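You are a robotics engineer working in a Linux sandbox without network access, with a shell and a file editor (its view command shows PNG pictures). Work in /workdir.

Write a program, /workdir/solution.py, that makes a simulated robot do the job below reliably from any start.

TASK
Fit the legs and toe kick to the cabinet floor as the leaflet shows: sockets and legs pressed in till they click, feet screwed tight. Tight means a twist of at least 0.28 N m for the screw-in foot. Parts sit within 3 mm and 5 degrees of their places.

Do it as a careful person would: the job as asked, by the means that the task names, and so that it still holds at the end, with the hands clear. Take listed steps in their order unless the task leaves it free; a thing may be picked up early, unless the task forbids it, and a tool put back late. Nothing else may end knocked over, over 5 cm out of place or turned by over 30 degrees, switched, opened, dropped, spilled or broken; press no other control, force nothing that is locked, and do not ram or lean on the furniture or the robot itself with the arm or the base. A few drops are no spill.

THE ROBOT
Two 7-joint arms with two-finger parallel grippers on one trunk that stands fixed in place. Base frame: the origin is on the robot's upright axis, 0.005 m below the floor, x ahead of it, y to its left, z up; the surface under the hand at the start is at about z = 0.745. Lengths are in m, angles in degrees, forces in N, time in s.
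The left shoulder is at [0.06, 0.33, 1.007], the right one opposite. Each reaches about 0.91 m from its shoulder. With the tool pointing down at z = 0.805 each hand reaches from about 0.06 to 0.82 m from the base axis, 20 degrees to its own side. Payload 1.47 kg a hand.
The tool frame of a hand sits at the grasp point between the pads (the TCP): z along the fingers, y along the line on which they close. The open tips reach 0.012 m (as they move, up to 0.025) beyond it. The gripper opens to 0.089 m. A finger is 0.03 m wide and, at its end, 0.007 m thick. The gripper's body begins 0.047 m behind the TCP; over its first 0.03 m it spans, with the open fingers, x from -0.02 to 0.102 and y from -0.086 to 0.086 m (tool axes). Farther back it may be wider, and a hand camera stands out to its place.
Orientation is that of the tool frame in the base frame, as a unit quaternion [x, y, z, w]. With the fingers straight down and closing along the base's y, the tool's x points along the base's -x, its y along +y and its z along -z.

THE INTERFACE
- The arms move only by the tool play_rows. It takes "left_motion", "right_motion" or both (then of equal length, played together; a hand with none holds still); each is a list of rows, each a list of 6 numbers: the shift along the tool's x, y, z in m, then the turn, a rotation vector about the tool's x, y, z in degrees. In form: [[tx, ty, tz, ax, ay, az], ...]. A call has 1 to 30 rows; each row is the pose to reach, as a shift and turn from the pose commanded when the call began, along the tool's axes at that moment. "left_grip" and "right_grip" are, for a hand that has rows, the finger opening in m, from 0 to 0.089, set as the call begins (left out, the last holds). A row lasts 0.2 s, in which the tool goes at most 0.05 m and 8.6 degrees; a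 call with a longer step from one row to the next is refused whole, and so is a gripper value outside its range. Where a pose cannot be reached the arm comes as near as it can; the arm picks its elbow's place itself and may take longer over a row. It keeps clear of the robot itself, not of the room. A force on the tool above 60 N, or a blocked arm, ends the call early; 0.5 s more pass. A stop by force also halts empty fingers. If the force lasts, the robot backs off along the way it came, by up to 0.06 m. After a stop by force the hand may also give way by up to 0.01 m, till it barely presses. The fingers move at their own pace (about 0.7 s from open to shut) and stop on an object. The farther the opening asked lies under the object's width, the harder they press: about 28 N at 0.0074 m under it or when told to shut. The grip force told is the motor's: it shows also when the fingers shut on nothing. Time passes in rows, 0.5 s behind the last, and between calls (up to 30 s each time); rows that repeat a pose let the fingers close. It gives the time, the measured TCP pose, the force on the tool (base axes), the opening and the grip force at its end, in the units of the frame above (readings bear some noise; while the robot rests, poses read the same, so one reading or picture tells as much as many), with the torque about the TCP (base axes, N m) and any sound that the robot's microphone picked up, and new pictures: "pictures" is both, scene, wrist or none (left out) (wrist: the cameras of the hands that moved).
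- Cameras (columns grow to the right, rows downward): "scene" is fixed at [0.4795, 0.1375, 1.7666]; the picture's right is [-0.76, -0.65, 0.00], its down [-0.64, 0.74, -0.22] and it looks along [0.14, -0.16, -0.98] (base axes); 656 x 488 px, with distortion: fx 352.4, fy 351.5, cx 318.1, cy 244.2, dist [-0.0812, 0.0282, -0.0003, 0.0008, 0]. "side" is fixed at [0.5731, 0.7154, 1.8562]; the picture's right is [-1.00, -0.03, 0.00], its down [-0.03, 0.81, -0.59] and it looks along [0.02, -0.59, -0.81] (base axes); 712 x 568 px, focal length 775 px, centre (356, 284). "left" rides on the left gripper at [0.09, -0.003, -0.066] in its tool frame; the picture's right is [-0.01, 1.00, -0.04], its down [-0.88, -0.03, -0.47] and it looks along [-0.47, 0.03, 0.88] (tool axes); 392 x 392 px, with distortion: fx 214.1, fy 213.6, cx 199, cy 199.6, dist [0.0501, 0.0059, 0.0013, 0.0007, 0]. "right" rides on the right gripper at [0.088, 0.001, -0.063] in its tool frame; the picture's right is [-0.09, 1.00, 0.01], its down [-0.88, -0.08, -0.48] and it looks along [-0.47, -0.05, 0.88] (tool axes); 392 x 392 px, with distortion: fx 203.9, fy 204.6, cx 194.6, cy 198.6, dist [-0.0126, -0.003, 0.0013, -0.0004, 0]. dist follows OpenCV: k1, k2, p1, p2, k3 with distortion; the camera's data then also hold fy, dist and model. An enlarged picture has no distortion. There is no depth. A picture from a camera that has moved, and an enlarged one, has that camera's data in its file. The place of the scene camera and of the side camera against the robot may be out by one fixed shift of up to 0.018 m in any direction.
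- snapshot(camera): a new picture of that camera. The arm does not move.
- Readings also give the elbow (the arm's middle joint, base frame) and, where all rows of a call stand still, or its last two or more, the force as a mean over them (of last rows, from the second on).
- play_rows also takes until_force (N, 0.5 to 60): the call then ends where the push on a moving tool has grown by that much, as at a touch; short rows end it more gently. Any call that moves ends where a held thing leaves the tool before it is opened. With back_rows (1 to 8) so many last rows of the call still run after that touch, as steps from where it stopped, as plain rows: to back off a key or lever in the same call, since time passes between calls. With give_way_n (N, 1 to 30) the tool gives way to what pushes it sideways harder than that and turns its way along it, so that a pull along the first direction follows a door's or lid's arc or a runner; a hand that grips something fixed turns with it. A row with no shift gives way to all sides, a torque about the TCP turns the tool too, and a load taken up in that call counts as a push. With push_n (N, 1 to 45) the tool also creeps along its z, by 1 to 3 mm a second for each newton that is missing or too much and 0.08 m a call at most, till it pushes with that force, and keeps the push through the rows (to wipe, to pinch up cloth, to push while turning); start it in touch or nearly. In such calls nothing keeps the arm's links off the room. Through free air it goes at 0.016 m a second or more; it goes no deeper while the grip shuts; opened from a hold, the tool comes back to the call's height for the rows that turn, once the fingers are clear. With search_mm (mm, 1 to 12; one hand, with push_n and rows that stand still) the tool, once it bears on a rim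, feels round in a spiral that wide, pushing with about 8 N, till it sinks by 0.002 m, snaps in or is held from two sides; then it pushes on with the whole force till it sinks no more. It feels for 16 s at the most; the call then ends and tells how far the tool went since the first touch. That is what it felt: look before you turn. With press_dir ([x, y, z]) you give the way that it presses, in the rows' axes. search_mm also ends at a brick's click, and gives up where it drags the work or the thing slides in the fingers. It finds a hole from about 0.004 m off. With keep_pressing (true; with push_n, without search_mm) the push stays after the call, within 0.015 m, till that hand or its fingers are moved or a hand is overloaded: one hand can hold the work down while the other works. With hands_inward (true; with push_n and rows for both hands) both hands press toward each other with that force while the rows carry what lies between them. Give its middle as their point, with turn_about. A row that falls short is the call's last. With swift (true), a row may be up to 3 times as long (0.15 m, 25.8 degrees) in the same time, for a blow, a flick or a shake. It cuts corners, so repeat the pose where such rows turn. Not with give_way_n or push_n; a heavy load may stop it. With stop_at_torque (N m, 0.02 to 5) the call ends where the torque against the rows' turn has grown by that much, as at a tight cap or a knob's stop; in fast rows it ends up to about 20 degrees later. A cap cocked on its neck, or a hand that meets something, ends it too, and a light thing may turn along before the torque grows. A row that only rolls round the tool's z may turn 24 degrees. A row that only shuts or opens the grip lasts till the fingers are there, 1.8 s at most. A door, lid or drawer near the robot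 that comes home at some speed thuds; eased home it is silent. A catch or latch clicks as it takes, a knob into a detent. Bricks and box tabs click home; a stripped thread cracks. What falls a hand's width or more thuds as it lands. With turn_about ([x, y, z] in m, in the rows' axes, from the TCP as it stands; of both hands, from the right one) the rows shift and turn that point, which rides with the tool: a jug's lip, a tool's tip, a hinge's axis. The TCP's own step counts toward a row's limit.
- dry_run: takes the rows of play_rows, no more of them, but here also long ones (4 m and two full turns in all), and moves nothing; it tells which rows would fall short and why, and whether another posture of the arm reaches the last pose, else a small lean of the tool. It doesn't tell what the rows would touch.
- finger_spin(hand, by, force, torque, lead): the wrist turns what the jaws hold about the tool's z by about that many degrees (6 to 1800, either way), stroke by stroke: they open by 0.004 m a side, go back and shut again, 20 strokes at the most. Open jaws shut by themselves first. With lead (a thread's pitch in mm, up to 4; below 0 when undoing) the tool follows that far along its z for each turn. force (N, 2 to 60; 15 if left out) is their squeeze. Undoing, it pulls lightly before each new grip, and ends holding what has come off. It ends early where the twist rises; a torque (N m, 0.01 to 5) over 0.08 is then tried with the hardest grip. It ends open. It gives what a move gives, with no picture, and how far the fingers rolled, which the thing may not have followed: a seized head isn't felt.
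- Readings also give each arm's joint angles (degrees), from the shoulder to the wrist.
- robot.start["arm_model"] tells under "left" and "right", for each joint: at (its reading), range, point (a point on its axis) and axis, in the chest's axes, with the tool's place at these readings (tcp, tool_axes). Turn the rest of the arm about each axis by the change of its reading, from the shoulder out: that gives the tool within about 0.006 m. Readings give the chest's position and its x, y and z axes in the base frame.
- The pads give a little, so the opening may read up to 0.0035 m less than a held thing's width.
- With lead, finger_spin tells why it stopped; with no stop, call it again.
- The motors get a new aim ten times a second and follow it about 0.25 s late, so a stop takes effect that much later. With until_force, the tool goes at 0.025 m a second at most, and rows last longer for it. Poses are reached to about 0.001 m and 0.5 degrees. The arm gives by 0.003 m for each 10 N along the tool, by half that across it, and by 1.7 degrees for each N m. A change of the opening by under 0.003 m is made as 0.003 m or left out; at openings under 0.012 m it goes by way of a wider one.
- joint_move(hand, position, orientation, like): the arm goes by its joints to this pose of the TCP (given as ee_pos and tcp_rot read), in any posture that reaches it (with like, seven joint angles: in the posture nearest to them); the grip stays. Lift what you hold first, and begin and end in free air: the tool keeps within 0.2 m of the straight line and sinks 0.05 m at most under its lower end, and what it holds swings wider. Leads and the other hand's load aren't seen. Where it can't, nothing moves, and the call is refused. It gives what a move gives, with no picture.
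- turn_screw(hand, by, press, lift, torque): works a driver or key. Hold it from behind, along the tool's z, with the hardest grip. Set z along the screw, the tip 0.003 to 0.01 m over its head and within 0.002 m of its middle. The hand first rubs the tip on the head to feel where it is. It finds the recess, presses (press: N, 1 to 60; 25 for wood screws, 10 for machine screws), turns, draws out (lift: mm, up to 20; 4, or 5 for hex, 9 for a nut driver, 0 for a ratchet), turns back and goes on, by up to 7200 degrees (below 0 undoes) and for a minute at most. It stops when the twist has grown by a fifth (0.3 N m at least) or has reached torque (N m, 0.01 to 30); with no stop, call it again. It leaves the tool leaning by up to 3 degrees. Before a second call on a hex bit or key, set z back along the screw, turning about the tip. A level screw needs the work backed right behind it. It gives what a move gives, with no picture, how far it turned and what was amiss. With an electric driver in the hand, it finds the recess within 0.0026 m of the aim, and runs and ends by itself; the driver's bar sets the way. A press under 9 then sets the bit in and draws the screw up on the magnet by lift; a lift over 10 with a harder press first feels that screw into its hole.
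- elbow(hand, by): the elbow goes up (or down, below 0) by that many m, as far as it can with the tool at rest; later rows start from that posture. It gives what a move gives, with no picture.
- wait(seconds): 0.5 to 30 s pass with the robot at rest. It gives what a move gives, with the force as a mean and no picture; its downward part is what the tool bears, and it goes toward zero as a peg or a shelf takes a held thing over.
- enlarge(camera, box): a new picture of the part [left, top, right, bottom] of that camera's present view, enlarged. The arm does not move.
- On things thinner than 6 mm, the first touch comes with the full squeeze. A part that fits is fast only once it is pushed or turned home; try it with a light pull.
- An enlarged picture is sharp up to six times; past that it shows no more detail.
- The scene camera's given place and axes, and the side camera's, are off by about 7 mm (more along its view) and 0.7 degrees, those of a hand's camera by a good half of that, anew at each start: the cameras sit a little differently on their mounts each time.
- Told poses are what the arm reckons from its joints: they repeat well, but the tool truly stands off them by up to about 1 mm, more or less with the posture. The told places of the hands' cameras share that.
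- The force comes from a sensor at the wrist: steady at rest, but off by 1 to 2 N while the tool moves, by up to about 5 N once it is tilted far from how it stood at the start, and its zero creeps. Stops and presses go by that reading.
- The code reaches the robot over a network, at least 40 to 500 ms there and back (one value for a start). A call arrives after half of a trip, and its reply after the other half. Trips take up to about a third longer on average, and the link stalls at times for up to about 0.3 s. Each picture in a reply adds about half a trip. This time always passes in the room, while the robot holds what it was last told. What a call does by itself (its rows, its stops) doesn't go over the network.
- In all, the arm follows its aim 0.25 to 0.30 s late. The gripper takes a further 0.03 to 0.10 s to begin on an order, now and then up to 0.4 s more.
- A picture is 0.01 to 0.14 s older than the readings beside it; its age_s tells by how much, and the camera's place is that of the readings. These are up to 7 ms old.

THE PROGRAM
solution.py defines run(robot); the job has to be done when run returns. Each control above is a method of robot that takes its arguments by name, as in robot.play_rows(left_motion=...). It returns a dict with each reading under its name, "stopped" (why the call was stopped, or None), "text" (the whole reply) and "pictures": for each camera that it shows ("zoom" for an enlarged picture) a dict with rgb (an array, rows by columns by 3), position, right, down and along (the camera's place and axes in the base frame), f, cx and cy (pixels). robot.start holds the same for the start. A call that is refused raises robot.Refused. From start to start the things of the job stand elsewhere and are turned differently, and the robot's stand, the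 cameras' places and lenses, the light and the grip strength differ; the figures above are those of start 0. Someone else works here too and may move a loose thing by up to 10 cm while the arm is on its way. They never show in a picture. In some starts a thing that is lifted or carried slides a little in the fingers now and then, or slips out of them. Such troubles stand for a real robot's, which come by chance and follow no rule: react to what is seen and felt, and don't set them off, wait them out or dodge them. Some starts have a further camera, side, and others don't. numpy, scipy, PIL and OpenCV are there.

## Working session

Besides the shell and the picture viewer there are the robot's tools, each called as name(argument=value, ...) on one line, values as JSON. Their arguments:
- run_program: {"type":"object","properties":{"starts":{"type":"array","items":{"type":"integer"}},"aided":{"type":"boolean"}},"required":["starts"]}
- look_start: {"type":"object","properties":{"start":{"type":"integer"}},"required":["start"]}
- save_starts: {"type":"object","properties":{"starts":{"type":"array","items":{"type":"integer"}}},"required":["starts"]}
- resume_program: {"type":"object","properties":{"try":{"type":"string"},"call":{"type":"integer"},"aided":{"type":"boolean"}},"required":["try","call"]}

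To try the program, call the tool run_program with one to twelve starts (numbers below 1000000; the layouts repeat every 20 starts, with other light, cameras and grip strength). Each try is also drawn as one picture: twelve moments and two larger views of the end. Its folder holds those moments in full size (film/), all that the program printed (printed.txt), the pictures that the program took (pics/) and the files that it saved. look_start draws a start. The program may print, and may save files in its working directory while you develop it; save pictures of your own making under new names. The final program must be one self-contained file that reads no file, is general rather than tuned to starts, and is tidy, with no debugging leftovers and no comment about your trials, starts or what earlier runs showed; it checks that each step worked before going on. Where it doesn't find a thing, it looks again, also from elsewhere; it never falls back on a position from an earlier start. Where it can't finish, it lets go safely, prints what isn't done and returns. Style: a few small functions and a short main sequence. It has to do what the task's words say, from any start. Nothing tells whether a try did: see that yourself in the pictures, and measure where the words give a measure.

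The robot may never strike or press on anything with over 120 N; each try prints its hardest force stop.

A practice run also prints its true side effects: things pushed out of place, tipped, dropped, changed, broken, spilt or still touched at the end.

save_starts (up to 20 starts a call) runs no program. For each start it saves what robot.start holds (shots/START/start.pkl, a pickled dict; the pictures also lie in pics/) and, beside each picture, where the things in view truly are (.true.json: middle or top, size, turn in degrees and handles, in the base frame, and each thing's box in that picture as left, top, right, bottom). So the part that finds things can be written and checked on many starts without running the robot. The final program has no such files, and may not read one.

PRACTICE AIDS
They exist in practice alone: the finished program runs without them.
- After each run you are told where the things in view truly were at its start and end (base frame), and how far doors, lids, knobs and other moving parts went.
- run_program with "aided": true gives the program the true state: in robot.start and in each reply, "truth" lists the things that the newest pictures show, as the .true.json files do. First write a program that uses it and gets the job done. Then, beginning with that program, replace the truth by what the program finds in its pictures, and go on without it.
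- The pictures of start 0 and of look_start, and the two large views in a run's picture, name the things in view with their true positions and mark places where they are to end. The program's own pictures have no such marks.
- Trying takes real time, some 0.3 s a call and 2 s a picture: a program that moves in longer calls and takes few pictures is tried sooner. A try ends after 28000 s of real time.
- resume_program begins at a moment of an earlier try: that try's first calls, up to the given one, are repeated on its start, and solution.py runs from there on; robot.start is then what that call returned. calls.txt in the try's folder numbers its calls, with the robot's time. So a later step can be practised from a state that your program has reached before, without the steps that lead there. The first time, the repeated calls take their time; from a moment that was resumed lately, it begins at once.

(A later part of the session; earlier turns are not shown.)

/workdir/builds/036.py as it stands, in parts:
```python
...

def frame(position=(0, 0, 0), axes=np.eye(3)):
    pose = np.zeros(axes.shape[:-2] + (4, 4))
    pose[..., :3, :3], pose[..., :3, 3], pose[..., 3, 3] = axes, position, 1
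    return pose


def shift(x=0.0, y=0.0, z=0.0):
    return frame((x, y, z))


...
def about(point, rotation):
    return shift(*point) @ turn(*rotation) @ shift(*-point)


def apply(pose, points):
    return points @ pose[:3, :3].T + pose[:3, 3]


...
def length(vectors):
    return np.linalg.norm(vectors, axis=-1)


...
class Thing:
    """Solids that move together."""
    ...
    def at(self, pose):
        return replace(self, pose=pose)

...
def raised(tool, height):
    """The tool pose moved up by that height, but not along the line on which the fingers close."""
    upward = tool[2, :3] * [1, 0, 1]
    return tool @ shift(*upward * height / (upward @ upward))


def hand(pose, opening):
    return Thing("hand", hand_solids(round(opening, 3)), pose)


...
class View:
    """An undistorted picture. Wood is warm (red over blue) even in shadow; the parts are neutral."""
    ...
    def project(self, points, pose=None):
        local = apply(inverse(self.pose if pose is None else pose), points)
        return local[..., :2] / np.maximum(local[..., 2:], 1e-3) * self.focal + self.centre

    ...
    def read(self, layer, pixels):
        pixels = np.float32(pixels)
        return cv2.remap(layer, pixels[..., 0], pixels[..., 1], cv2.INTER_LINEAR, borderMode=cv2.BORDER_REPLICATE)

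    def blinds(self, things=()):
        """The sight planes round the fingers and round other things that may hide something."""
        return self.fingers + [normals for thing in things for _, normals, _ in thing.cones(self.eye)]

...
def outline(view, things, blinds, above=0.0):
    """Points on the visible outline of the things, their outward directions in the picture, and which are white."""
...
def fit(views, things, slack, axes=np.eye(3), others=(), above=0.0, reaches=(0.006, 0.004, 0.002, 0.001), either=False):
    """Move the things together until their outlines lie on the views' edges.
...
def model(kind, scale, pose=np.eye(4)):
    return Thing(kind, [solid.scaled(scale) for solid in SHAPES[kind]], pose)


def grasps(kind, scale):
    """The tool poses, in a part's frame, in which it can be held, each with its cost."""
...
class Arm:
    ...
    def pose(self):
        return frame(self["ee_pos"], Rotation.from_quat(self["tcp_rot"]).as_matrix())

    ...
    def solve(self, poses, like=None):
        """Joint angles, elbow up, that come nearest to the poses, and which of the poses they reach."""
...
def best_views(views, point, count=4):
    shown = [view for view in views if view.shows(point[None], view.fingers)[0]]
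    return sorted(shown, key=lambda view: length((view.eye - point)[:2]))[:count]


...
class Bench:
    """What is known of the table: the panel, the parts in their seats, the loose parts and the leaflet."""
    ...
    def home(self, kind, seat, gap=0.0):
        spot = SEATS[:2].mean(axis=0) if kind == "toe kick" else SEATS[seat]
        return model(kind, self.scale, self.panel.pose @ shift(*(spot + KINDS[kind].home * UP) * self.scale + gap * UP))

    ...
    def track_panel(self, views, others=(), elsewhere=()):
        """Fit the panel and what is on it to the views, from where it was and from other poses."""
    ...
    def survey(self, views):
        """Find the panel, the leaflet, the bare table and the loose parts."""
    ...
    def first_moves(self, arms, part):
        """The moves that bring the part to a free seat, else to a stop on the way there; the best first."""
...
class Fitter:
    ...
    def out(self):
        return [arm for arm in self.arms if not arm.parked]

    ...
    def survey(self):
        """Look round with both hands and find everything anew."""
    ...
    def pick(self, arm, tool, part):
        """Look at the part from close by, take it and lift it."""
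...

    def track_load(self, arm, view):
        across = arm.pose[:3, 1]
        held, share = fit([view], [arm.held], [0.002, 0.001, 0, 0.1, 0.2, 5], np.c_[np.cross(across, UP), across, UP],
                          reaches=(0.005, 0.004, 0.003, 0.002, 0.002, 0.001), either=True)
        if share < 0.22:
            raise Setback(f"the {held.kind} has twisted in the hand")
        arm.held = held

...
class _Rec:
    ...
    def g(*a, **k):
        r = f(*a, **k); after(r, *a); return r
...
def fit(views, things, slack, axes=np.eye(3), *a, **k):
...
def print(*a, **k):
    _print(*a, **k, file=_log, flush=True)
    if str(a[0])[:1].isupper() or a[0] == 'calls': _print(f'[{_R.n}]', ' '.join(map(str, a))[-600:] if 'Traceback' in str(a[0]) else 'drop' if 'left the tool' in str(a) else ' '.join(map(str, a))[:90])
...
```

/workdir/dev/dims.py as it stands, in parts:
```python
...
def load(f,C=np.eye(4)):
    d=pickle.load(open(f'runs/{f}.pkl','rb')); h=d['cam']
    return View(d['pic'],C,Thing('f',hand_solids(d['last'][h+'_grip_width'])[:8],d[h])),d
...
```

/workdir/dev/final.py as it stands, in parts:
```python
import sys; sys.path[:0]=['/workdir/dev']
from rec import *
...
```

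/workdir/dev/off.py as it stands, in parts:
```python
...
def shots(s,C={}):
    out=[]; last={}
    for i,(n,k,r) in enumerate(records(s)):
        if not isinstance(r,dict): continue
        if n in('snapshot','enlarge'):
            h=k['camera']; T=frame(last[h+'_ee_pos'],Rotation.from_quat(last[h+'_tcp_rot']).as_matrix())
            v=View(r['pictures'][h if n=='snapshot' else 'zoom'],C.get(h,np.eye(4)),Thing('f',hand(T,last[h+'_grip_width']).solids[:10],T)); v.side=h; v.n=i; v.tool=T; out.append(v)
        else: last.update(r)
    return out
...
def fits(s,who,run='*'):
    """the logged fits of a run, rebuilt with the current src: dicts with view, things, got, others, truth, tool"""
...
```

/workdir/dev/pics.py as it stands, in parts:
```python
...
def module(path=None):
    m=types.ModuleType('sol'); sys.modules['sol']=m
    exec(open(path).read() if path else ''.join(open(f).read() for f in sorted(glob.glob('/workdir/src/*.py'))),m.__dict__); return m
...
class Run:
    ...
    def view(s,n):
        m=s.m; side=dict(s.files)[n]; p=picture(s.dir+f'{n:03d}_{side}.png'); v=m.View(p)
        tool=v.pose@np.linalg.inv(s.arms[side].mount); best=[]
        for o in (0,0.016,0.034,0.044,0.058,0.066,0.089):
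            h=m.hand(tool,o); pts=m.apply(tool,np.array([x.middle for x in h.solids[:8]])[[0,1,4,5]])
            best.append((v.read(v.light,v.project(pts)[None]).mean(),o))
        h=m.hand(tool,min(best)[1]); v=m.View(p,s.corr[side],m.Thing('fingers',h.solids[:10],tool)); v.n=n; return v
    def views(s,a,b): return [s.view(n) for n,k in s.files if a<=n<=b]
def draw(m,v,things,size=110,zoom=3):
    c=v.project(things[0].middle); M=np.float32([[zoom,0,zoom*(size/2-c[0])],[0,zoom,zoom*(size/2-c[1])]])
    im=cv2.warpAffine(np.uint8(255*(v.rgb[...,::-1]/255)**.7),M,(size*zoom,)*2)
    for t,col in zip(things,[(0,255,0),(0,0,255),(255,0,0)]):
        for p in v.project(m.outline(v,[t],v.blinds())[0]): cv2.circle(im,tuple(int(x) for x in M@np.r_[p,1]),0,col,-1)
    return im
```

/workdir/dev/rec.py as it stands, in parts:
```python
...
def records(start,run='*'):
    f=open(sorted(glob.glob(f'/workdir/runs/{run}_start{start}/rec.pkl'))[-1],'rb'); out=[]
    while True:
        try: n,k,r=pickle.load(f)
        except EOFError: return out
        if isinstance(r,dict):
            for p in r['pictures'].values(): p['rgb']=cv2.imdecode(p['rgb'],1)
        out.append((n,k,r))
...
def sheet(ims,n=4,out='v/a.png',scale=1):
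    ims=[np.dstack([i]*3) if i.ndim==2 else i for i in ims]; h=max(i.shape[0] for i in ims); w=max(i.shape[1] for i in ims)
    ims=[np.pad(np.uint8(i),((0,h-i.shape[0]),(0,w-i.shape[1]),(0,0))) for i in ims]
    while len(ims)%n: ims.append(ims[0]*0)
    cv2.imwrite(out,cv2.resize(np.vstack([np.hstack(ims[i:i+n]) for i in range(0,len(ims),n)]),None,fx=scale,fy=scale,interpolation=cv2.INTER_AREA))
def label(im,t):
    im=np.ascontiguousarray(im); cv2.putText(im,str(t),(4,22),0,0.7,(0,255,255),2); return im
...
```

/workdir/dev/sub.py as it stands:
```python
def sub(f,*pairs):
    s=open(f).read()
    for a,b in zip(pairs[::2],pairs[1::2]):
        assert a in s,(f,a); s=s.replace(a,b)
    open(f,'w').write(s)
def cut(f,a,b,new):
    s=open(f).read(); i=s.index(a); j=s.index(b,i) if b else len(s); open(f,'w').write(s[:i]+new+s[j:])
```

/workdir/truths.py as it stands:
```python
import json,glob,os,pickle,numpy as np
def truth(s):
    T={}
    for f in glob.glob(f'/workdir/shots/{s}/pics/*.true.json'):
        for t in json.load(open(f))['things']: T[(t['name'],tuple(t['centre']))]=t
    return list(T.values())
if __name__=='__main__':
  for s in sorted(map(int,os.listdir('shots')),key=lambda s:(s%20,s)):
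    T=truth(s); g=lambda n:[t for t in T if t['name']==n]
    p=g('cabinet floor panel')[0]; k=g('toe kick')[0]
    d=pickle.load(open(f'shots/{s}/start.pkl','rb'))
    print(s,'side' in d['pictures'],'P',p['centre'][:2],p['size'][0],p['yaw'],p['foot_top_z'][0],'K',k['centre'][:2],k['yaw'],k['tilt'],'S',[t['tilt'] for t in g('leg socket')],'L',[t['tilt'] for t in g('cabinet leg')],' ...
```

View /tmp/a.png

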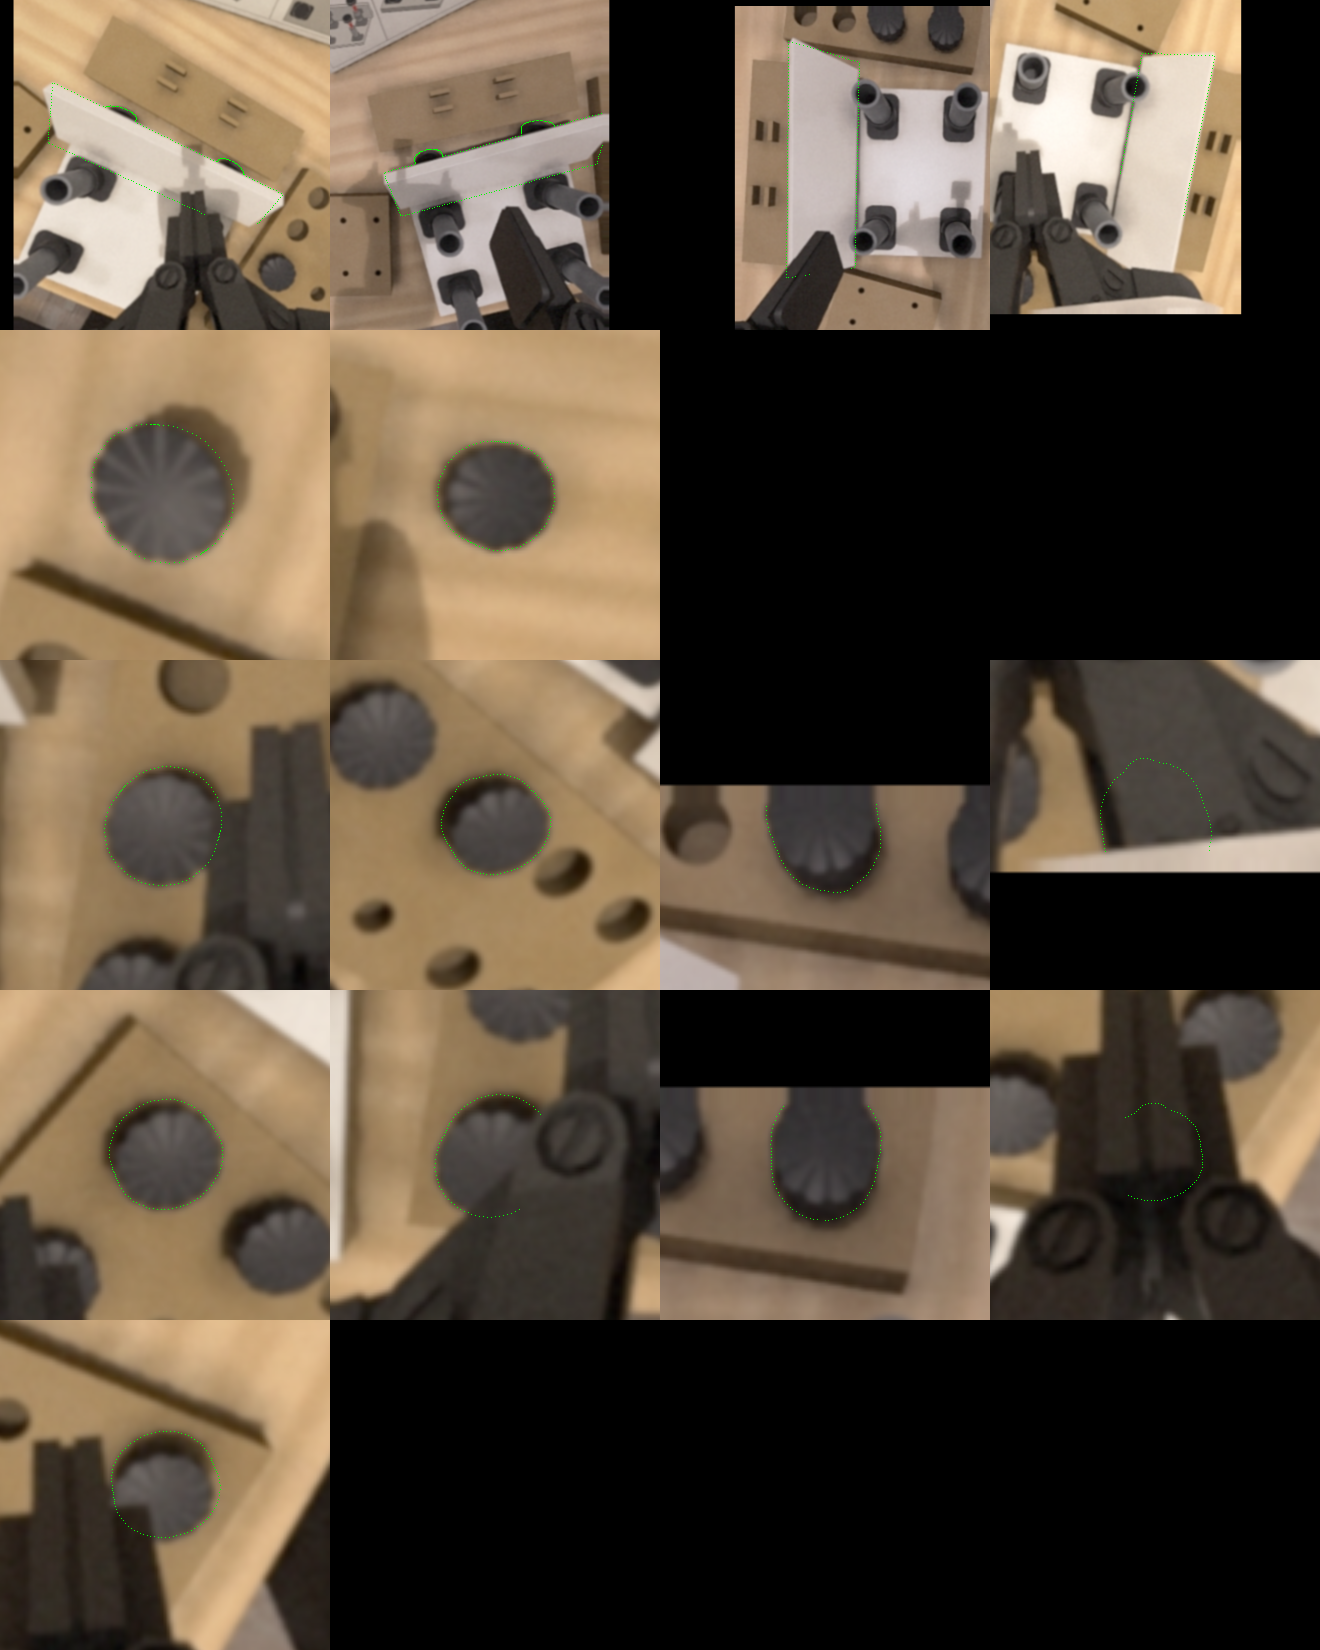

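```bash
cd /workdir && python - <<'E'
import sys; sys.path[:0]=['/workdir/dev']
from sub import *
sub('dev/pics.py',"h=m.hand(tool,min(best)[1])","h=m.hand(tool,getattr(s,'open',{}).get(side,0.089))")
E
rm /tmp/cal_036*; cat > dev/m134.py <<'E'
import sys; sys.path[:0]=['/workdir/dev']
from pics import *; from rec import sheet
np.set_printoptions(precision=3,suppress=True,linewidth=170)
m=module(); r=Run(m,'036_start134'); r.open={'right':0}
ti=m.Bench.take_in
def take(s,matches,*a):
    n=len(s.loose); ti(s,matches,*a)
    for p in s.loose[n:]: p.share=max(x for q,x in matches if np.allclose(q.middle,p.middle))
m.Bench.take_in=take
for a,b in [(711,732),(492,512)]:
    B=m.Bench(r.pose,r.scale); B.fast={(k,i) for k in('socket','leg') for i in range(4)}
    V=r.views(a,b); B.survey(V)
    for p in B.loose: print(a,p.kind,round(p.tilt),p.middle,round((p.bottom-B.table)*1e3),round(p.share,2),len(m.best_views(V,p.middle)))
arms=list(r.arms.values())
for mv in B.first_moves(arms,B.loose[0])[:14]:
    A=mv.pick.arm; t=mv.pick.tool; j,ok=A.solve([t,m.shift(z=.06)@t,m.raised(t,.04)])
    print(round(mv.cost),A.side,t[:3,2],ok,j[0].round(),j[2].round())
E
python dev/m134.py; cat dev/t2.py dev/two.sh; python dev/drops.py 018 019 020 023 026 028 029 2>&1 | cut -c1-110 | head -40
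```

```text
711 toe kick 63 [0.579 0.072 0.805] 0 0.46 4
711 foot 0 [ 0.607 -0.362  0.778] -2 0.77 2
711 foot 0 [ 0.419 -0.151  0.785] 5 0.64 3
711 foot 0 [ 0.51  -0.158  0.785] 5 0.62 4
711 foot 90 [ 0.391 -0.241  0.777] 1 0.38 1
492 toe kick 62 [0.578 0.072 0.805] 0 0.38 4
492 foot 0 [ 0.419 -0.151  0.786] 5 0.74 2
492 foot 0 [ 0.413 -0.244  0.786] 5 0.73 2
492 foot 0 [ 0.607 -0.363  0.779] -2 0.71 3
492 foot 0 [ 0.509 -0.158  0.786] 5 0.63 2
309 left [-0.534 -0.528 -0.661] [ True  True False] [  9.  64.   0.  48.  38.  99. -72.] [  8.  78.   0.  38.  40. 113. -62.]
331 left [-0.423 -0.73  -0.538] [ True  True  True] [  6.  55.   0.  68.  50.  90. -81.] [  5.  62.   0.  51.  50.  98. -73.]
331 left [-0.534 -0.528 -0.661] [ True  True False] [  7.  62.   0.  52.  37. 100. -74.] [  5.  76.   0.  38.  39. 114. -65.]
365 left [-0.534 -0.528 -0.661] [ True  True False] [ 11.  67.   0.  43.  39. 100. -69.] [ 10.  66.   0.  38.  40. 102. -66.]
366 left [-0.423 -0.73  -0.538] [ True  True  True] [  8.  56.   0.  66.  52.  89. -79.] [  7.  63.   0.  48.  51.  96. -71.]
388 left [-0.423 -0.73  -0.538] [ True  True  True] [  3.  54.   0.  69.  49.  91. -83.] [  2.  61.   0.  52.  49.  99. -75.]
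from w import *
import re,io,contextlib
N={'leg socket':'socket','cabinet leg':'leg','screw-in foot':'foot','toe kick':'toe kick'}
_t=Bench.take_in
def take(s,m,*a): s.found+=m; _t(s,m,*a)
Bench.take_in=take
def judge(s,V,B,T):
    t0=time.time(); B.found=[]
    with contextlib.redirect_stdout(io.StringIO()): B.survey(V)
    out=[]; ims=[]; low=1
    for p in B.loose:
        x=max(x for q,x in B.found if length(q.middle-p.middle)<1e-6); t=min(T,key=lambda t:length(t['centre']-p.middle)); d=length((t['centre']-p.middle)[:2]); tt=abs(p.tilt-t['tilt'])
        if N[t['name']]==p.kind and d<(0.033 if p.kind=='toe kick' else 0.014) and min(tt,abs(180-tt) if p.kind=='leg' else 99)<6: t['f']=1; low=min(low,x)
        else: out.append(f'FALSE {p.kind}{p.tilt:.0f} {x:.2f}'); ims+=[label(crop(v,[p],size=170),s) for v in (best_views(V,p.middle)*4)[:2]]
    for t in T:
        c=np.array(t['centre'])
        if 'f' not in t and c[2]>.7 and not any(f.distance(c[None])[0]<(0.03 if f.kind=='toe kick' else 1e-6) and f.kind==N[t['name']] for f in B.fitted):
            p,x=min(B.found,key=lambda f:length(f[0].middle-c)); out.append(f"MISS {N[t['name']]}{t['tilt']} {c} near {p.kind}{p.tilt:.0f} {length(p.middle-c)*1e3:.0f}mm {x:.2f}"); ims+=[label(crop(v,[p],size=170,at=c),s) for v in (best_views(V,c)*4)[:2]]
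    print(s,len(B.loose),'low %.2f'%low,*out,'%ds;'%(time.time()-t0),flush=True,end='\n' if out else ' '); return ims
ims=[]
for a in sys.argv[2:]:
    run,s,*k=a.split(':'); s=int(s); L=open(f'runs/{run}_start{s}/log.txt').read(); R=records(s,run)
    for n in [int(x) for x in re.findall(r'\[(\d+)\] survey',L)][slice(*map(int,k)) if k else slice(0,3)]:
        B,A,V,_=state(s,run,n); T=[]
        for _,_,r in [x for x in R[:n+1] if x[0]=='snapshot'][-10:][::-1]:
            T+=[dict(t) for t in r.get('truth') or [] if t['name'] in N and not any(u['name']==t['name'] and length(np.subtract(t['centre'],u['centre']))<.02 for u in T)]
        ims+=judge(f'{s}/{n}',V,B,T)
if ims: sheet(ims,8,f'v/{sys.argv[1]}.png')
#!/bin/sh
# two.sh script "starts A" "starts B": run in parallel, stack pictures into v/a.png
export OMP_NUM_THREADS=1 OPENBLAS_NUM_THREADS=1; cd /workdir; rm -f v/a.png v/p1.png v/p2.png
python3 $1 p1 $2 & python3 $1 p2 $3; wait
python3 -c "
import sys,os; sys.path[:0]=['dev']
from rec import *
i=[cv2.imread(f) for f in ('v/p1.png','v/p2.png') if os.path.exists(f)]
if i: w=max(x.shape[1] for x in i); cv2.imwrite('v/a.png',np.vstack([np.pad(x,((0,0),(0,w-x.shape[1]),(0,0))) for x in i]))"
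018_start0 93 call+2 join socket hand [-125. -121.   27.] part [-115. -113.    7.] 0 -> 0
018_start0 202 call+1 play leg hand [ 0.  1. 30.] part [-9.  3.  0.] 90 -> 90
019_start22 267 call+1 play leg hand [-1. -0. 30.] part [-16.   7.   0.] 90 -> 90
019_start26 183 call+2 play leg hand [ -0.   0. 109.] part [-14. -26.   0.] 90 -> 90
019_start28 162 call+2 play leg hand [  0.   1. 129.] part [-49. -22.   0.] 90 -> 90
019_start28 210 call+2 play leg hand [ -1.  -0. 122.] part [-61. -14.   0.] 90 -> 90
020_start22 127 call+4 join socket hand [  72. -418.   48.] part [  71. -421.    6.] 0 -> 0
020_start22 206 call+4 join socket hand [-138. -397.   48.] part [-136. -397.    6.] 0 -> 0
020_start38 164 call+2 play leg hand [  0.  -0. 181.] part [ 65. 100.   0.] 90 -> 90
020_start38 380 call+1 play foot hand [-0. -0. 30.] part [1. 1. 0.] 0 -> 0
023_start41 123 call+4 play socket hand [ 0. -1. 40.] part [5. 0. 0.] 1 -> 0
023_start41 173 call+6 play socket hand [-5. -8. 15.] part [-3. -7. -9.] 0 -> 0
023_start45 312 call+0 play socket hand [0. 0. 0.] part [0. 0. 0.] 26 -> 26
026_start61 427 call+1 play kick hand [-0. -0. 30.] part [-1.  1.  0.] 0 -> 0
026_start62 268 call+2 play leg hand [  1.  -0. 149.] part [ 26. -38.   0.] 90 -> 90
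028_start75 271 call+2 play leg hand [  0.   0. 127.] part [-33. -52.   0.] 90 -> 90
028_start78 462 call+1 play foot hand [ 0. -0. 30.] part [ 0. -1.  0.] 0 -> 0
028_start94 190 call+2 play leg hand [-1. -0. 38.] part [ 5. -1.  0.] 90 -> 90
028_start94 237 call+3 play leg hand [  -5. -109.   29.] part [-41. -80.   0.] 90 -> 90
028_start95 216 call+3 join leg hand [-58. -17.  65.] part [-38. -46.  14.] 90 -> 61
029_start106 334 call+2 join foot hand [-106.   94.  135.] part [-71. 102.  12.] 0 -> 53
029_start106 373 call+3 join foot hand [-41. -21. 133.] part [-1159. -1477.  -750.] 54 -> 96
029_start75 163 call+8 play socket hand [  70. -260.   19.] part [  71. -257.   -3.] 0 -> 0
029_start75 270 call+2 play leg hand [ 0. -0. 37.] part [26.  7.  0.] 90 -> 90
029_start82 176 call+2 play leg hand [ -0.  -0. 101.] part [  6. -52.   0.] 90 -> 90
```

```bash
cd /workdir && cat > dev/shares.py <<'E'
import sys; sys.path[:0]=['/workdir/dev']
from pics import *
m=module()
ti=m.Bench.take_in
def take(s,matches,*a):
    n=len(s.loose); ti(s,matches,*a)
    for p in s.loose[n:]: p.share=max(x for q,x in matches if np.allclose(q.middle,p.middle))
m.Bench.take_in=take
for name in sys.argv[1:]:
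    r=Run(m,name); B=m.Bench(r.pose,r.scale); V=[r.view(n) for n,_ in r.files[1:19]]; B.survey(V)
    print(name[-3:],*sorted(f'{p.kind[0]}{p.tilt:.0f}:{p.share:.2f}/{len(m.best_views(V,p.middle))}' for p in B.loose if p.share<.65 or len(m.best_views(V,p.middle))<2 or p.kind=='toe kick'),flush=True)
E
export OMP_NUM_THREADS=1 OPENBLAS_NUM_THREADS=1; python dev/shares.py 036_start13{2,3,4,5,6,7} & python dev/shares.py 036_start{138,139,140,141,142,148}; wait; cat dev/chaos.py; cat dev/kickdrop.py
```

```text
132 l0:0.45/4 l90:0.63/4 l90:0.64/3 l90:0.65/4 s0:0.58/4 t0:0.75/4
138 l0:0.50/4 l0:0.53/4 l0:0.63/4 l90:0.56/4 t0:0.73/4
139 f0:0.64/4 l90:0.61/4 l90:0.62/4 l90:0.64/4 s0:0.62/4 t0:0.71/4
133 f0:0.62/4 l0:0.51/4 l0:0.57/4 l90:0.56/4 t0:0.64/4
140 l0:0.55/4 l0:0.60/4 l180:0.59/4 t0:0.80/4
134 l0:0.50/4 l90:0.58/4 l90:0.65/4 s0:0.64/4 s25:0.65/4 t0:0.76/4
141 f0:0.64/4 l0:0.62/4 l90:0.46/4 l90:0.52/4 l90:0.58/4 s9:0.58/4 t0:0.75/4
135 l0:0.61/4 l90:0.52/4 l90:0.64/4 t0:0.81/4
142 f54:0.64/4 l90:0.55/4 l90:0.63/4 t0:0.80/4
136 l0:0.45/4 l0:0.48/4 l0:0.58/4 l90:0.62/4 t0:0.83/4
137 l0:0.38/4 l90:0.63/4 l90:0.64/4 s25:0.64/4 t0:0.79/4
148 f0:0.56/4 f0:0.56/4 l0:0.40/4 l180:0.45/4 l90:0.53/4 t0:0.73/4

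# practice only: let go of parts on the way, to rehearse the recovery
ROUNDS = 14
_call = Arm.call; _C = dict(rng=None, left=None, n=0)
def _chaos(self, control, **k):
    rng = _C['rng'] = _C['rng'] or np.random.default_rng(int(abs(_R.start['right_ee_pos'][0]) * 1e4) + _SEED)
    if self.load is None: _C['left'] = None
    elif _C['left'] is None: _C['left'] = int(rng.integers(1, 3 if self.load.kind == 'toe kick' else 5)) if rng.random() < _P.get(self.load.kind, 0) and _C.get(self.load.kind, 0) < _MAX[self.load.kind] else -1
    if _C['left'] and _C['left'] > 0:
        _C['left'] -= 1
        if _C['left'] == 0:
            f = rng.uniform(0.4, 1); m = self.side + '_motion'; _C[self.load.kind] = _C.get(self.load.kind, 0) + 1
            if m in k: _call(self, control, **{**k, m: (np.array(k[m]) * f).tolist()})
            else: self.swing(self['joint angles'] * (1 - f) + np.array(k['like']) * f)
            print('   chaos', self.load.kind, self.held.middle, round((self.held.bottom - _F[0].bench.table) * 1e3))
            self.grip(self.opening + 0.004); self.play(np.zeros((5, 6))); self.grip(0)
            raise Setback('left the tool')
    return _call(self, control, **k)
Arm.call = _chaos

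def _run(robot):
    f = Fitter(robot); rng = np.random.default_rng(int(abs(robot.start['right_ee_pos'][0]) * 1e4))
    f.let_go(); views = f.calibrate_cameras(); f.surveys += 1; f.bench.survey(views); b = f.bench
    pick, place, seat = b.next_move(f.arms, 'toe kick'); arm = pick.arm
    f.pick(arm, pick.tool, pick.part); print('Weight', arm['ft_force'], arm['moment'])
    h = rng.uniform(-0.02, 0.11); arm.glide(shift(z=min(max(h, 0), 0.08)) @ arm.pose)
    if h > 0.08: arm.glide(shift(*(place.tool - pick.tool)[:2, 3] * rng.uniform(0.1, 0.6)) @ arm.pose)
    print('Height', h + 0.03)
    arm.grip(arm.opening + 0.004); arm.play(np.zeros((3, 6)), until_force=30); arm.play(np.zeros((1, 6)), 0, until_force=30)
    f.let_go(); sum(map(f.look_around, f.arms), []); f.stand_clear()
```

```bash
cd /workdir && cat dev/off.py | cut -c1-260; cat > dev/flip.py <<'E'
import sys; sys.path[:0]=['/workdir/dev']
from pics import *; from rec import sheet,records
import re
m=module(); ims=[]
def test(tag,v,held):
    held=m.fit([v],[held],[.002,.001,.002,.1,2,5],held.pose[:3,:3],reaches=(.005,.003,.002),either=True)[0]
    flip=held.at(m.about(held.middle,180*held.pose[:3,1])@held.pose); out=[]
    for h in held,flip:
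        rings=m.replace(h,solids=h.solids[1:])
        out+=[m.fit([v],[h],[.002,.001,.002,.1,2,3],h.pose[:3,:3],reaches=(.004,.003,.002,.001),either=True)[1],
              m.fit([v],[rings],[.002,.001,.002,0,0,0],h.pose[:3,:3],others=[m.replace(h,solids=h.solids[:1])],reaches=(.004,.003,.002,.001),either=True)[1]]
    print(tag,'whole %.2f %.2f rings %.2f %.2f'%(out[0],out[2],out[1],out[3]),end='; ')
    ring=min((m.replace(held,solids=[s]) for s in held.solids[1:]),key=lambda t:m.length(t.middle-v.eye))
    ims.append(draw(m,v,[ring,flip],110,2))
r=Run(m,'036_start134'); r.open={'right':0}
B=m.Bench(r.pose,r.scale); B.fast={(k,i) for k in('socket','leg') for i in range(4)}; B.seated=dict.fromkeys(B.fast,0)
B.track_panel(m.best_views(r.views(711,732),B.panel.middle)); r.open={'left':.016}
for n in 750,755,767: test(n,r.view(n),B.home('toe kick',0,.038*r.scale+.015))
for f in sorted(glob.glob('runs/02[689]_*/fits.pkl')):
    run,s=re.findall(r'\d+',f); h=open(f,'rb'); F=[]
    while True:
        try: F.append(pickle.load(h))
        except EOFError: break
    F=[x for x in F if x['who']=='track_load' and x['got'][0]=='toe kick'][:1]
    for x in F:
        R=records(int(s),run); _,k,rep=R[x['n']]; side=k['camera']; rd=R[x['n']-1][2]
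        tool=m.frame(rd[side+'_ee_pos'],m.Rotation.from_quat(rd[side+'_tcp_rot']).as_matrix())
        v=m.View({**rep['pictures'][side]},x['corr'][side],m.Thing('f',m.hand(tool,.016).solids[:10],tool))
        test(s,v,m.model('toe kick',x['scale'],x['got'][1]))
sheet(ims[:28],7,'/tmp/a.png')
E
python dev/flip.py
```

```text
import sys,glob; sys.path[:0]=['dev','.']
from rec import *
from truths import truth
open('/tmp/sol.py','w').write(_s:=''.join(open(f).read() for f in sorted(glob.glob('src/*.py')))); exec(compile(_s,'/tmp/sol.py','exec'))
np.set_printoptions(precision=4,suppress=True,linewidth=170)
ST=[34,21,23,22,26,29,31,33,36,20]
def shots(s,C={}):
    out=[]; last={}
    for i,(n,k,r) in enumerate(records(s)):
        if not isinstance(r,dict): continue
        if n in('snapshot','enlarge'):
            h=k['camera']; T=frame(last[h+'_ee_pos'],Rotation.from_quat(last[h+'_tcp_rot']).as_matrix())
            v=View(r['pictures'][h if n=='snapshot' else 'zoom'],C.get(h,np.eye(4)),Thing('f',hand(T,last[h+'_grip_width']).solids[:10],T)); v.side=h; v.n=i; v.tool=T; out.append(v)
        else: last.update(r)
    return out
def draw(v,things,others=(),k=2,box=None):
    im=cv2.resize(np.clip(255*(v.rgb[...,::-1]/255)**0.6,0,255).astype(np.uint8),None,fx=k,fy=k)
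    for t in things:
        p,o,w=outline(v,t if isinstance(t,list) else [t],v.blinds(others))
        for u in v.project(p): cv2.circle(im,tuple(np.int32((u+.5)*k*8-4)),5,(0,255,0),-1,cv2.LINE_AA,3)
    return im
def crop(v,things,others=(),r=0.07,size=260,at=None):
    first=things[0][0] if isinstance(things[0],list) else things[0]; m=first.middle if at is None else at
    c=v.project(m); R=r*v.focal[0]/((m-v.eye)@v.pose[:3,2]); k=size/2/R
    im=cv2.warpAffine(np.clip(255*(v.rgb[...,::-1]/255)**0.6,0,255).astype(np.uint8),np.array([[k,0,size/2-k*c[0]],[0,k,size/2-k*c[1]]]),(size,size))
    for t in things:
        p,o,w=outline(v,t if isinstance(t,list) else [t],v.blinds(others))
        for u in v.project(p): cv2.circle(im,tuple(np.int32(((u-c)*k+size/2)*8)),5,(0,255,0),-1,cv2.LINE_AA,3)
    return im
def calibrated(s,n=(9,17)):
    V=shots(s); g=find_panel(V[0],0.76); P,sc,C=calibrate([V[:n[0]],V[n[0]:n[1]]],*g)
    return shots(s,dict(zip([V[0].side,V[n[0]].side],C))),model('panel',sc,P),sc
if __name__=='__main__':
    for s in ST:
        V,p,sc=calibrated(s); t=[t for t in truth(s) if 'panel' in t['name']][0]; print(s,round((p.middle[2]-t['centre'][2])*1e3,1),round(sc*266.6-t['size'][0]*1e3,1),end=' | ')

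def fits(s,who,run='*'):
    """the logged fits of a run, rebuilt with the current src: dicts with view, things, got, others, truth, tool"""
    d=sorted(glob.glob(f'/workdir/runs/{run}_start{s}/fits.pkl'))[-1]; f=open(d,'rb'); R=records(s,d.split('/')[-2][:3])
    while True:
        try: x=pickle.load(f)
        except EOFError: return
        if x['who'] not in who or R[x['n']][0]!='snapshot': continue
        n=x['n']; h=R[n][1]['camera']; last=next(r for _,_,r in R[n::-1] if h+'_tcp_rot' in r); T=frame(last[h+'_ee_pos'],Rotation.from_quat(last[h+'_tcp_rot']).as_matrix()); m=lambda p:model(p[0],x['scale'],p[1])
        yield dict(x,s=s,tool=T,truth=R[n][2].get('truth'),view=View(R[n][2]['pictures'][h],x['corr'][h],Thing('f',hand(T,last[h+'_grip_width']).solids[:10],T)),got=m(x['got']),**{k:[m(p) for p in x.get(k,[])] for k in('things','others','fitted')})
750 whole 0.53 0.39 rings 0.62 0.40; 755 whole 0.52 0.38 rings 0.61 0.39; 767 whole 0.34 0.26 rings 0.36 0.20; 60 whole 0.63 0.48 rings 0.69 0.29; 61 whole 0.63 0.50 rings 0.66 0.30; 62 whole 0.64 0.57 rings 0.68 0.33; 63 whole 0.60 0.55 rings 0.63 0.30; 64 whole 0.62 0.59 rings 0.62 0.41; 65 whole 0.56 0.46 rings 0.63 0.29; 66 whole 0.53 0.41 rings 0.72 0.36; 67 whole 0.52 0.33 rings 0.64 0.32; 68 whole 0.77 0.61 rings 0.60 0.36; 69 whole 0.65 0.56 rings 0.63 0.25; 70 whole 0.57 0.52 rings 0.63 0.34; 71 whole 0.60 0.59 rings 0.71 0.37; 73 whole 0.67 0.50 rings 0.69 0.20; 75 whole 0.65 0.55 rings 0.70 0.30; 78 whole 0.55 0.39 rings 0.66 0.27; 82 whole 0.61 0.51 rings 0.62 0.33; 92 whole 0.63 0.51 rings 0.72 0.33; 93 whole 0.71 0.57 rings 0.59 0.31; 94 whole 0.56 0.46 rings 0.63 0.26; 95 whole 0.63 0.54 rings 0.72 0.30; 101 whole 0.61 0.36 rings 0.66 0.23; 106 whole 0.64 0.46 rings 0.74 0.36; 109 whole 0.63 0.52 rings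 0.74 0.33; 111 whole 0.59 0.51 rings 0.66 0.35; 112 whole 0.59 0.50 rings 0.69 0.28; 114 whole 0.63 0.53 rings 0.77 0.32; 67 whole 0.53 0.36 rings 0.64 0.35; 75 whole 0.66 0.54 rings 0.71 0.31; 82 whole 0.60 0.47 rings 0.62 0.37; 93 whole 0.72 0.57 rings 0.64 0.31; 
```

View /tmp/a.png

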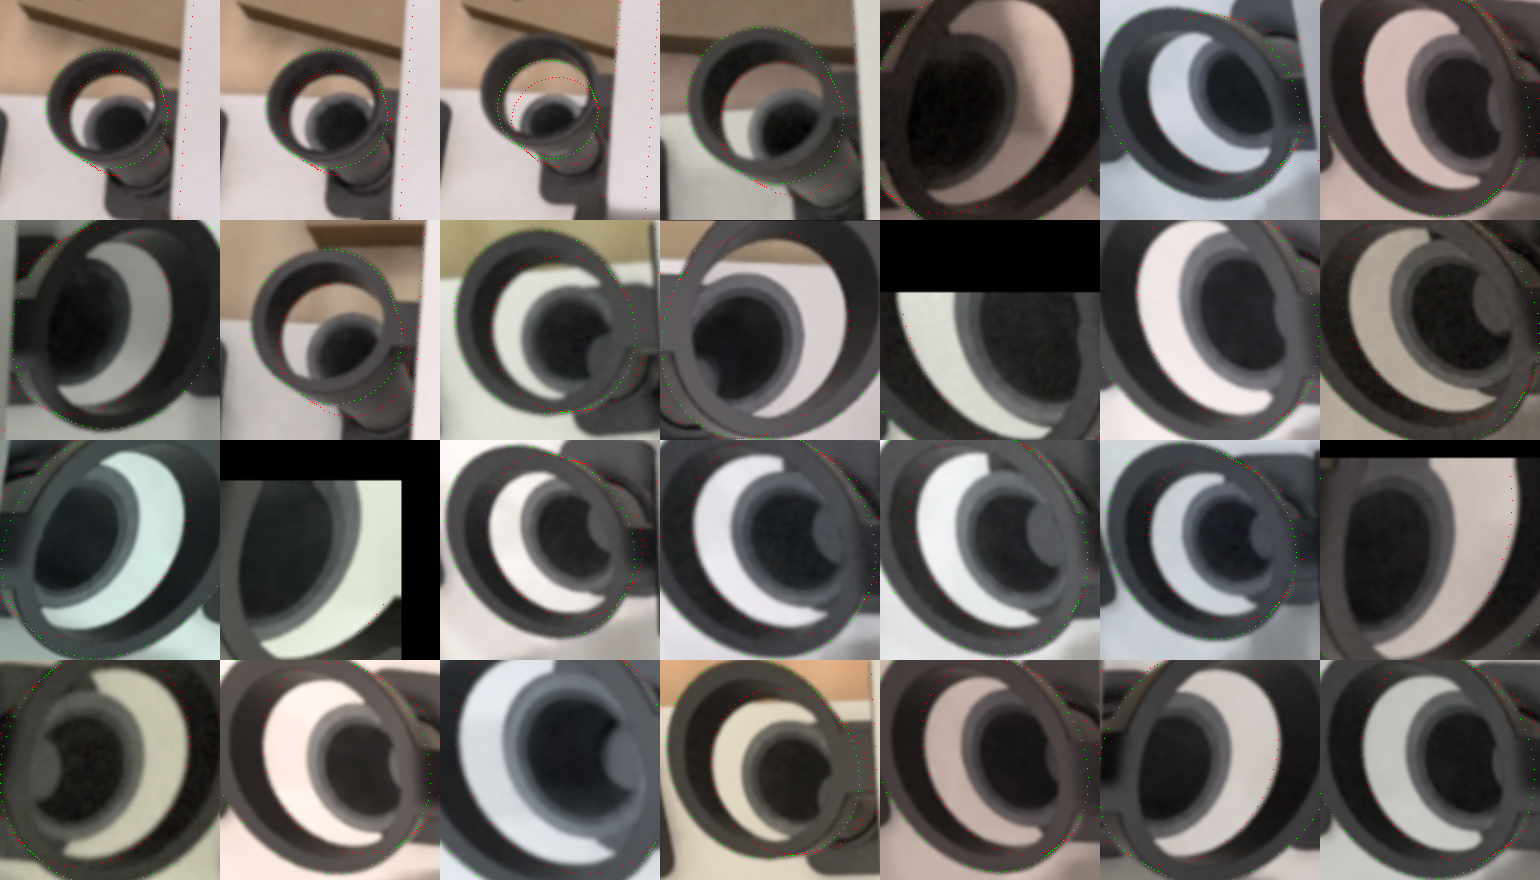

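```bash
cd /workdir && cat > dev/flip2.py <<'E'
import sys; sys.path[:0]=['/workdir/dev']
from pics import *; from rec import sheet,records
np.set_printoptions(precision=3,suppress=True,linewidth=170)
m=module(); ims=[]
r=Run(m,'036_start134'); r.open={'right':0}
B=m.Bench(r.pose,r.scale); B.fast={(k,i) for k in('socket','leg') for i in range(4)}; B.seated=dict.fromkeys(B.fast,0)
B.track_panel(m.best_views(r.views(711,732),B.panel.middle)); r.open={'left':.016}
v=r.view(750); held=B.home('toe kick',0,.038*r.scale+.015); tool=v.pose@np.linalg.inv(r.arms['left'].mount)
print('tool in kick',(np.linalg.inv(held.pose)@tool)[:3,2:].T,[g[:3,3] for g,c in m.grasps('toe kick',r.scale)][:4])
ring=m.apply(held.pose,np.array([0,0,.052*r.scale])); flip=held.at(m.about(ring,180*held.pose[:3,1])@held.pose)
def big(v,things):
    im=cv2.resize(np.uint8(255*(v.rgb[...,::-1]/255)**.7),None,fx=2,fy=2)
    for t,col in zip(things,[(0,200,0),(0,0,255)]):
        for p in v.project(m.outline(v,[t],v.blinds())[0]): cv2.circle(im,tuple(int(x) for x in p*2+1),1,col,-1)
    return im
ims.append(big(v,[held,flip])); r.open={}
V=r.views(980,1001); B.track_panel(m.best_views(V,B.panel.middle)); h=B.home('toe kick',0)
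ims.append(big(r.view(988),[h,h.at(m.shift(z=.002)@m.about(h.middle,180*h.pose[:3,1])@h.pose)]))
sheet(ims,2,'/tmp/a.png')
E
python dev/flip2.py
```

```text
tool in kick [[-0.662 -0.061 -0.747]
 [-0.014  0.047  0.101]] [array([0.   , 0.042, 0.088]), array([-0.004,  0.042,  0.091]), array([-0.008,  0.042,  0.092]), array([-0.011,  0.042,  0.092])]
```

View /tmp/a.png

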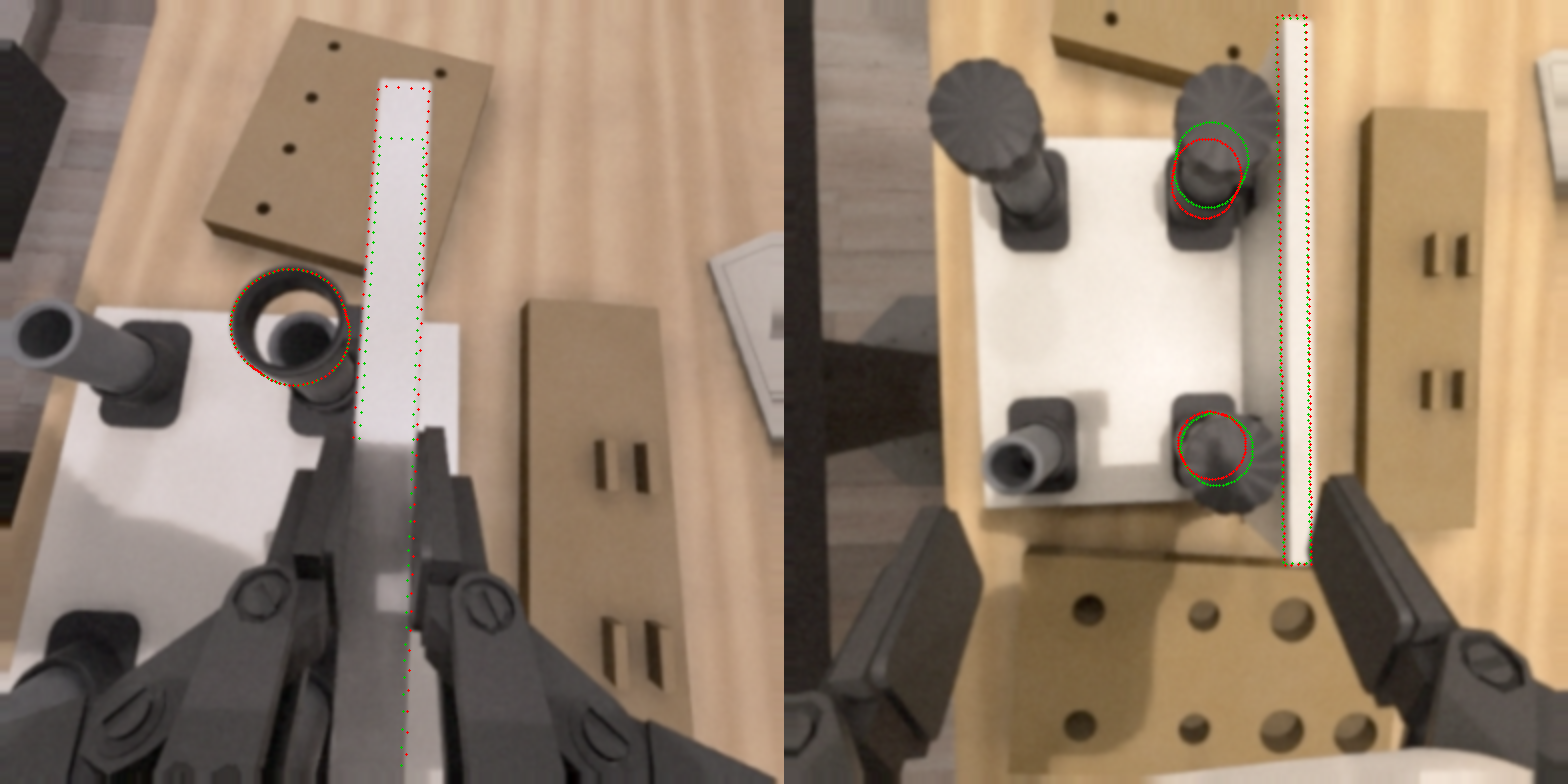

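```bash
cd /workdir && cat > /tmp/k.py <<'E'
import sys,re; sys.path[:0]=['/workdir/dev']
from rec import *
ims=[]
for run,ss in (('024',range(1,9)),('025',(41,42,43,45,46,47,48,49))):
    for s in ss:
        R=records(s,run); n=len(R)-40
        if run=='025':
            L=open(f'runs/025_start{s}/log.txt').read(); x=re.search(r'chaos toe kick.*?\[(\d+)\] survey',L,re.S)
            if not x: continue
            n=int(x[1])-30
        sn=[r for k,_,r in R[n:] if k=='snapshot'][:12]
        def score(r):
            K=[t for t in r.get('truth') or [] if t['name']=='toe kick']; p=list(r['pictures'].values())[0]
            if not K: return 0
            d=np.subtract(K[0]['centre'],p['position']); return d@(np.array(p['along'])-.15*np.array(p['down']))/np.linalg.norm(d)
        r=max(sn,key=score); K=[t for t in r['truth'] if t['name']=='toe kick'][0]
        ims.append(label(np.uint8(255*(list(r['pictures'].values())[0]['rgb'][...,::-1]/255)**.75),f"{s} t{K['tilt']}"))
sheet(ims,5,'/tmp/a.png',0.8)
E
python /tmp/k.py; grep -h Weight runs/024*/log.txt | head -3
```

```text
Weight [-0.1 -0.3 -2.3] [ 0.04 -0.01  0.  ]
Weight [ 0.3  0.  -2.2] [0.01 0.06 0.01]
Weight [ 0.2  0.  -4. ] [0.   0.03 0.  ]
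```

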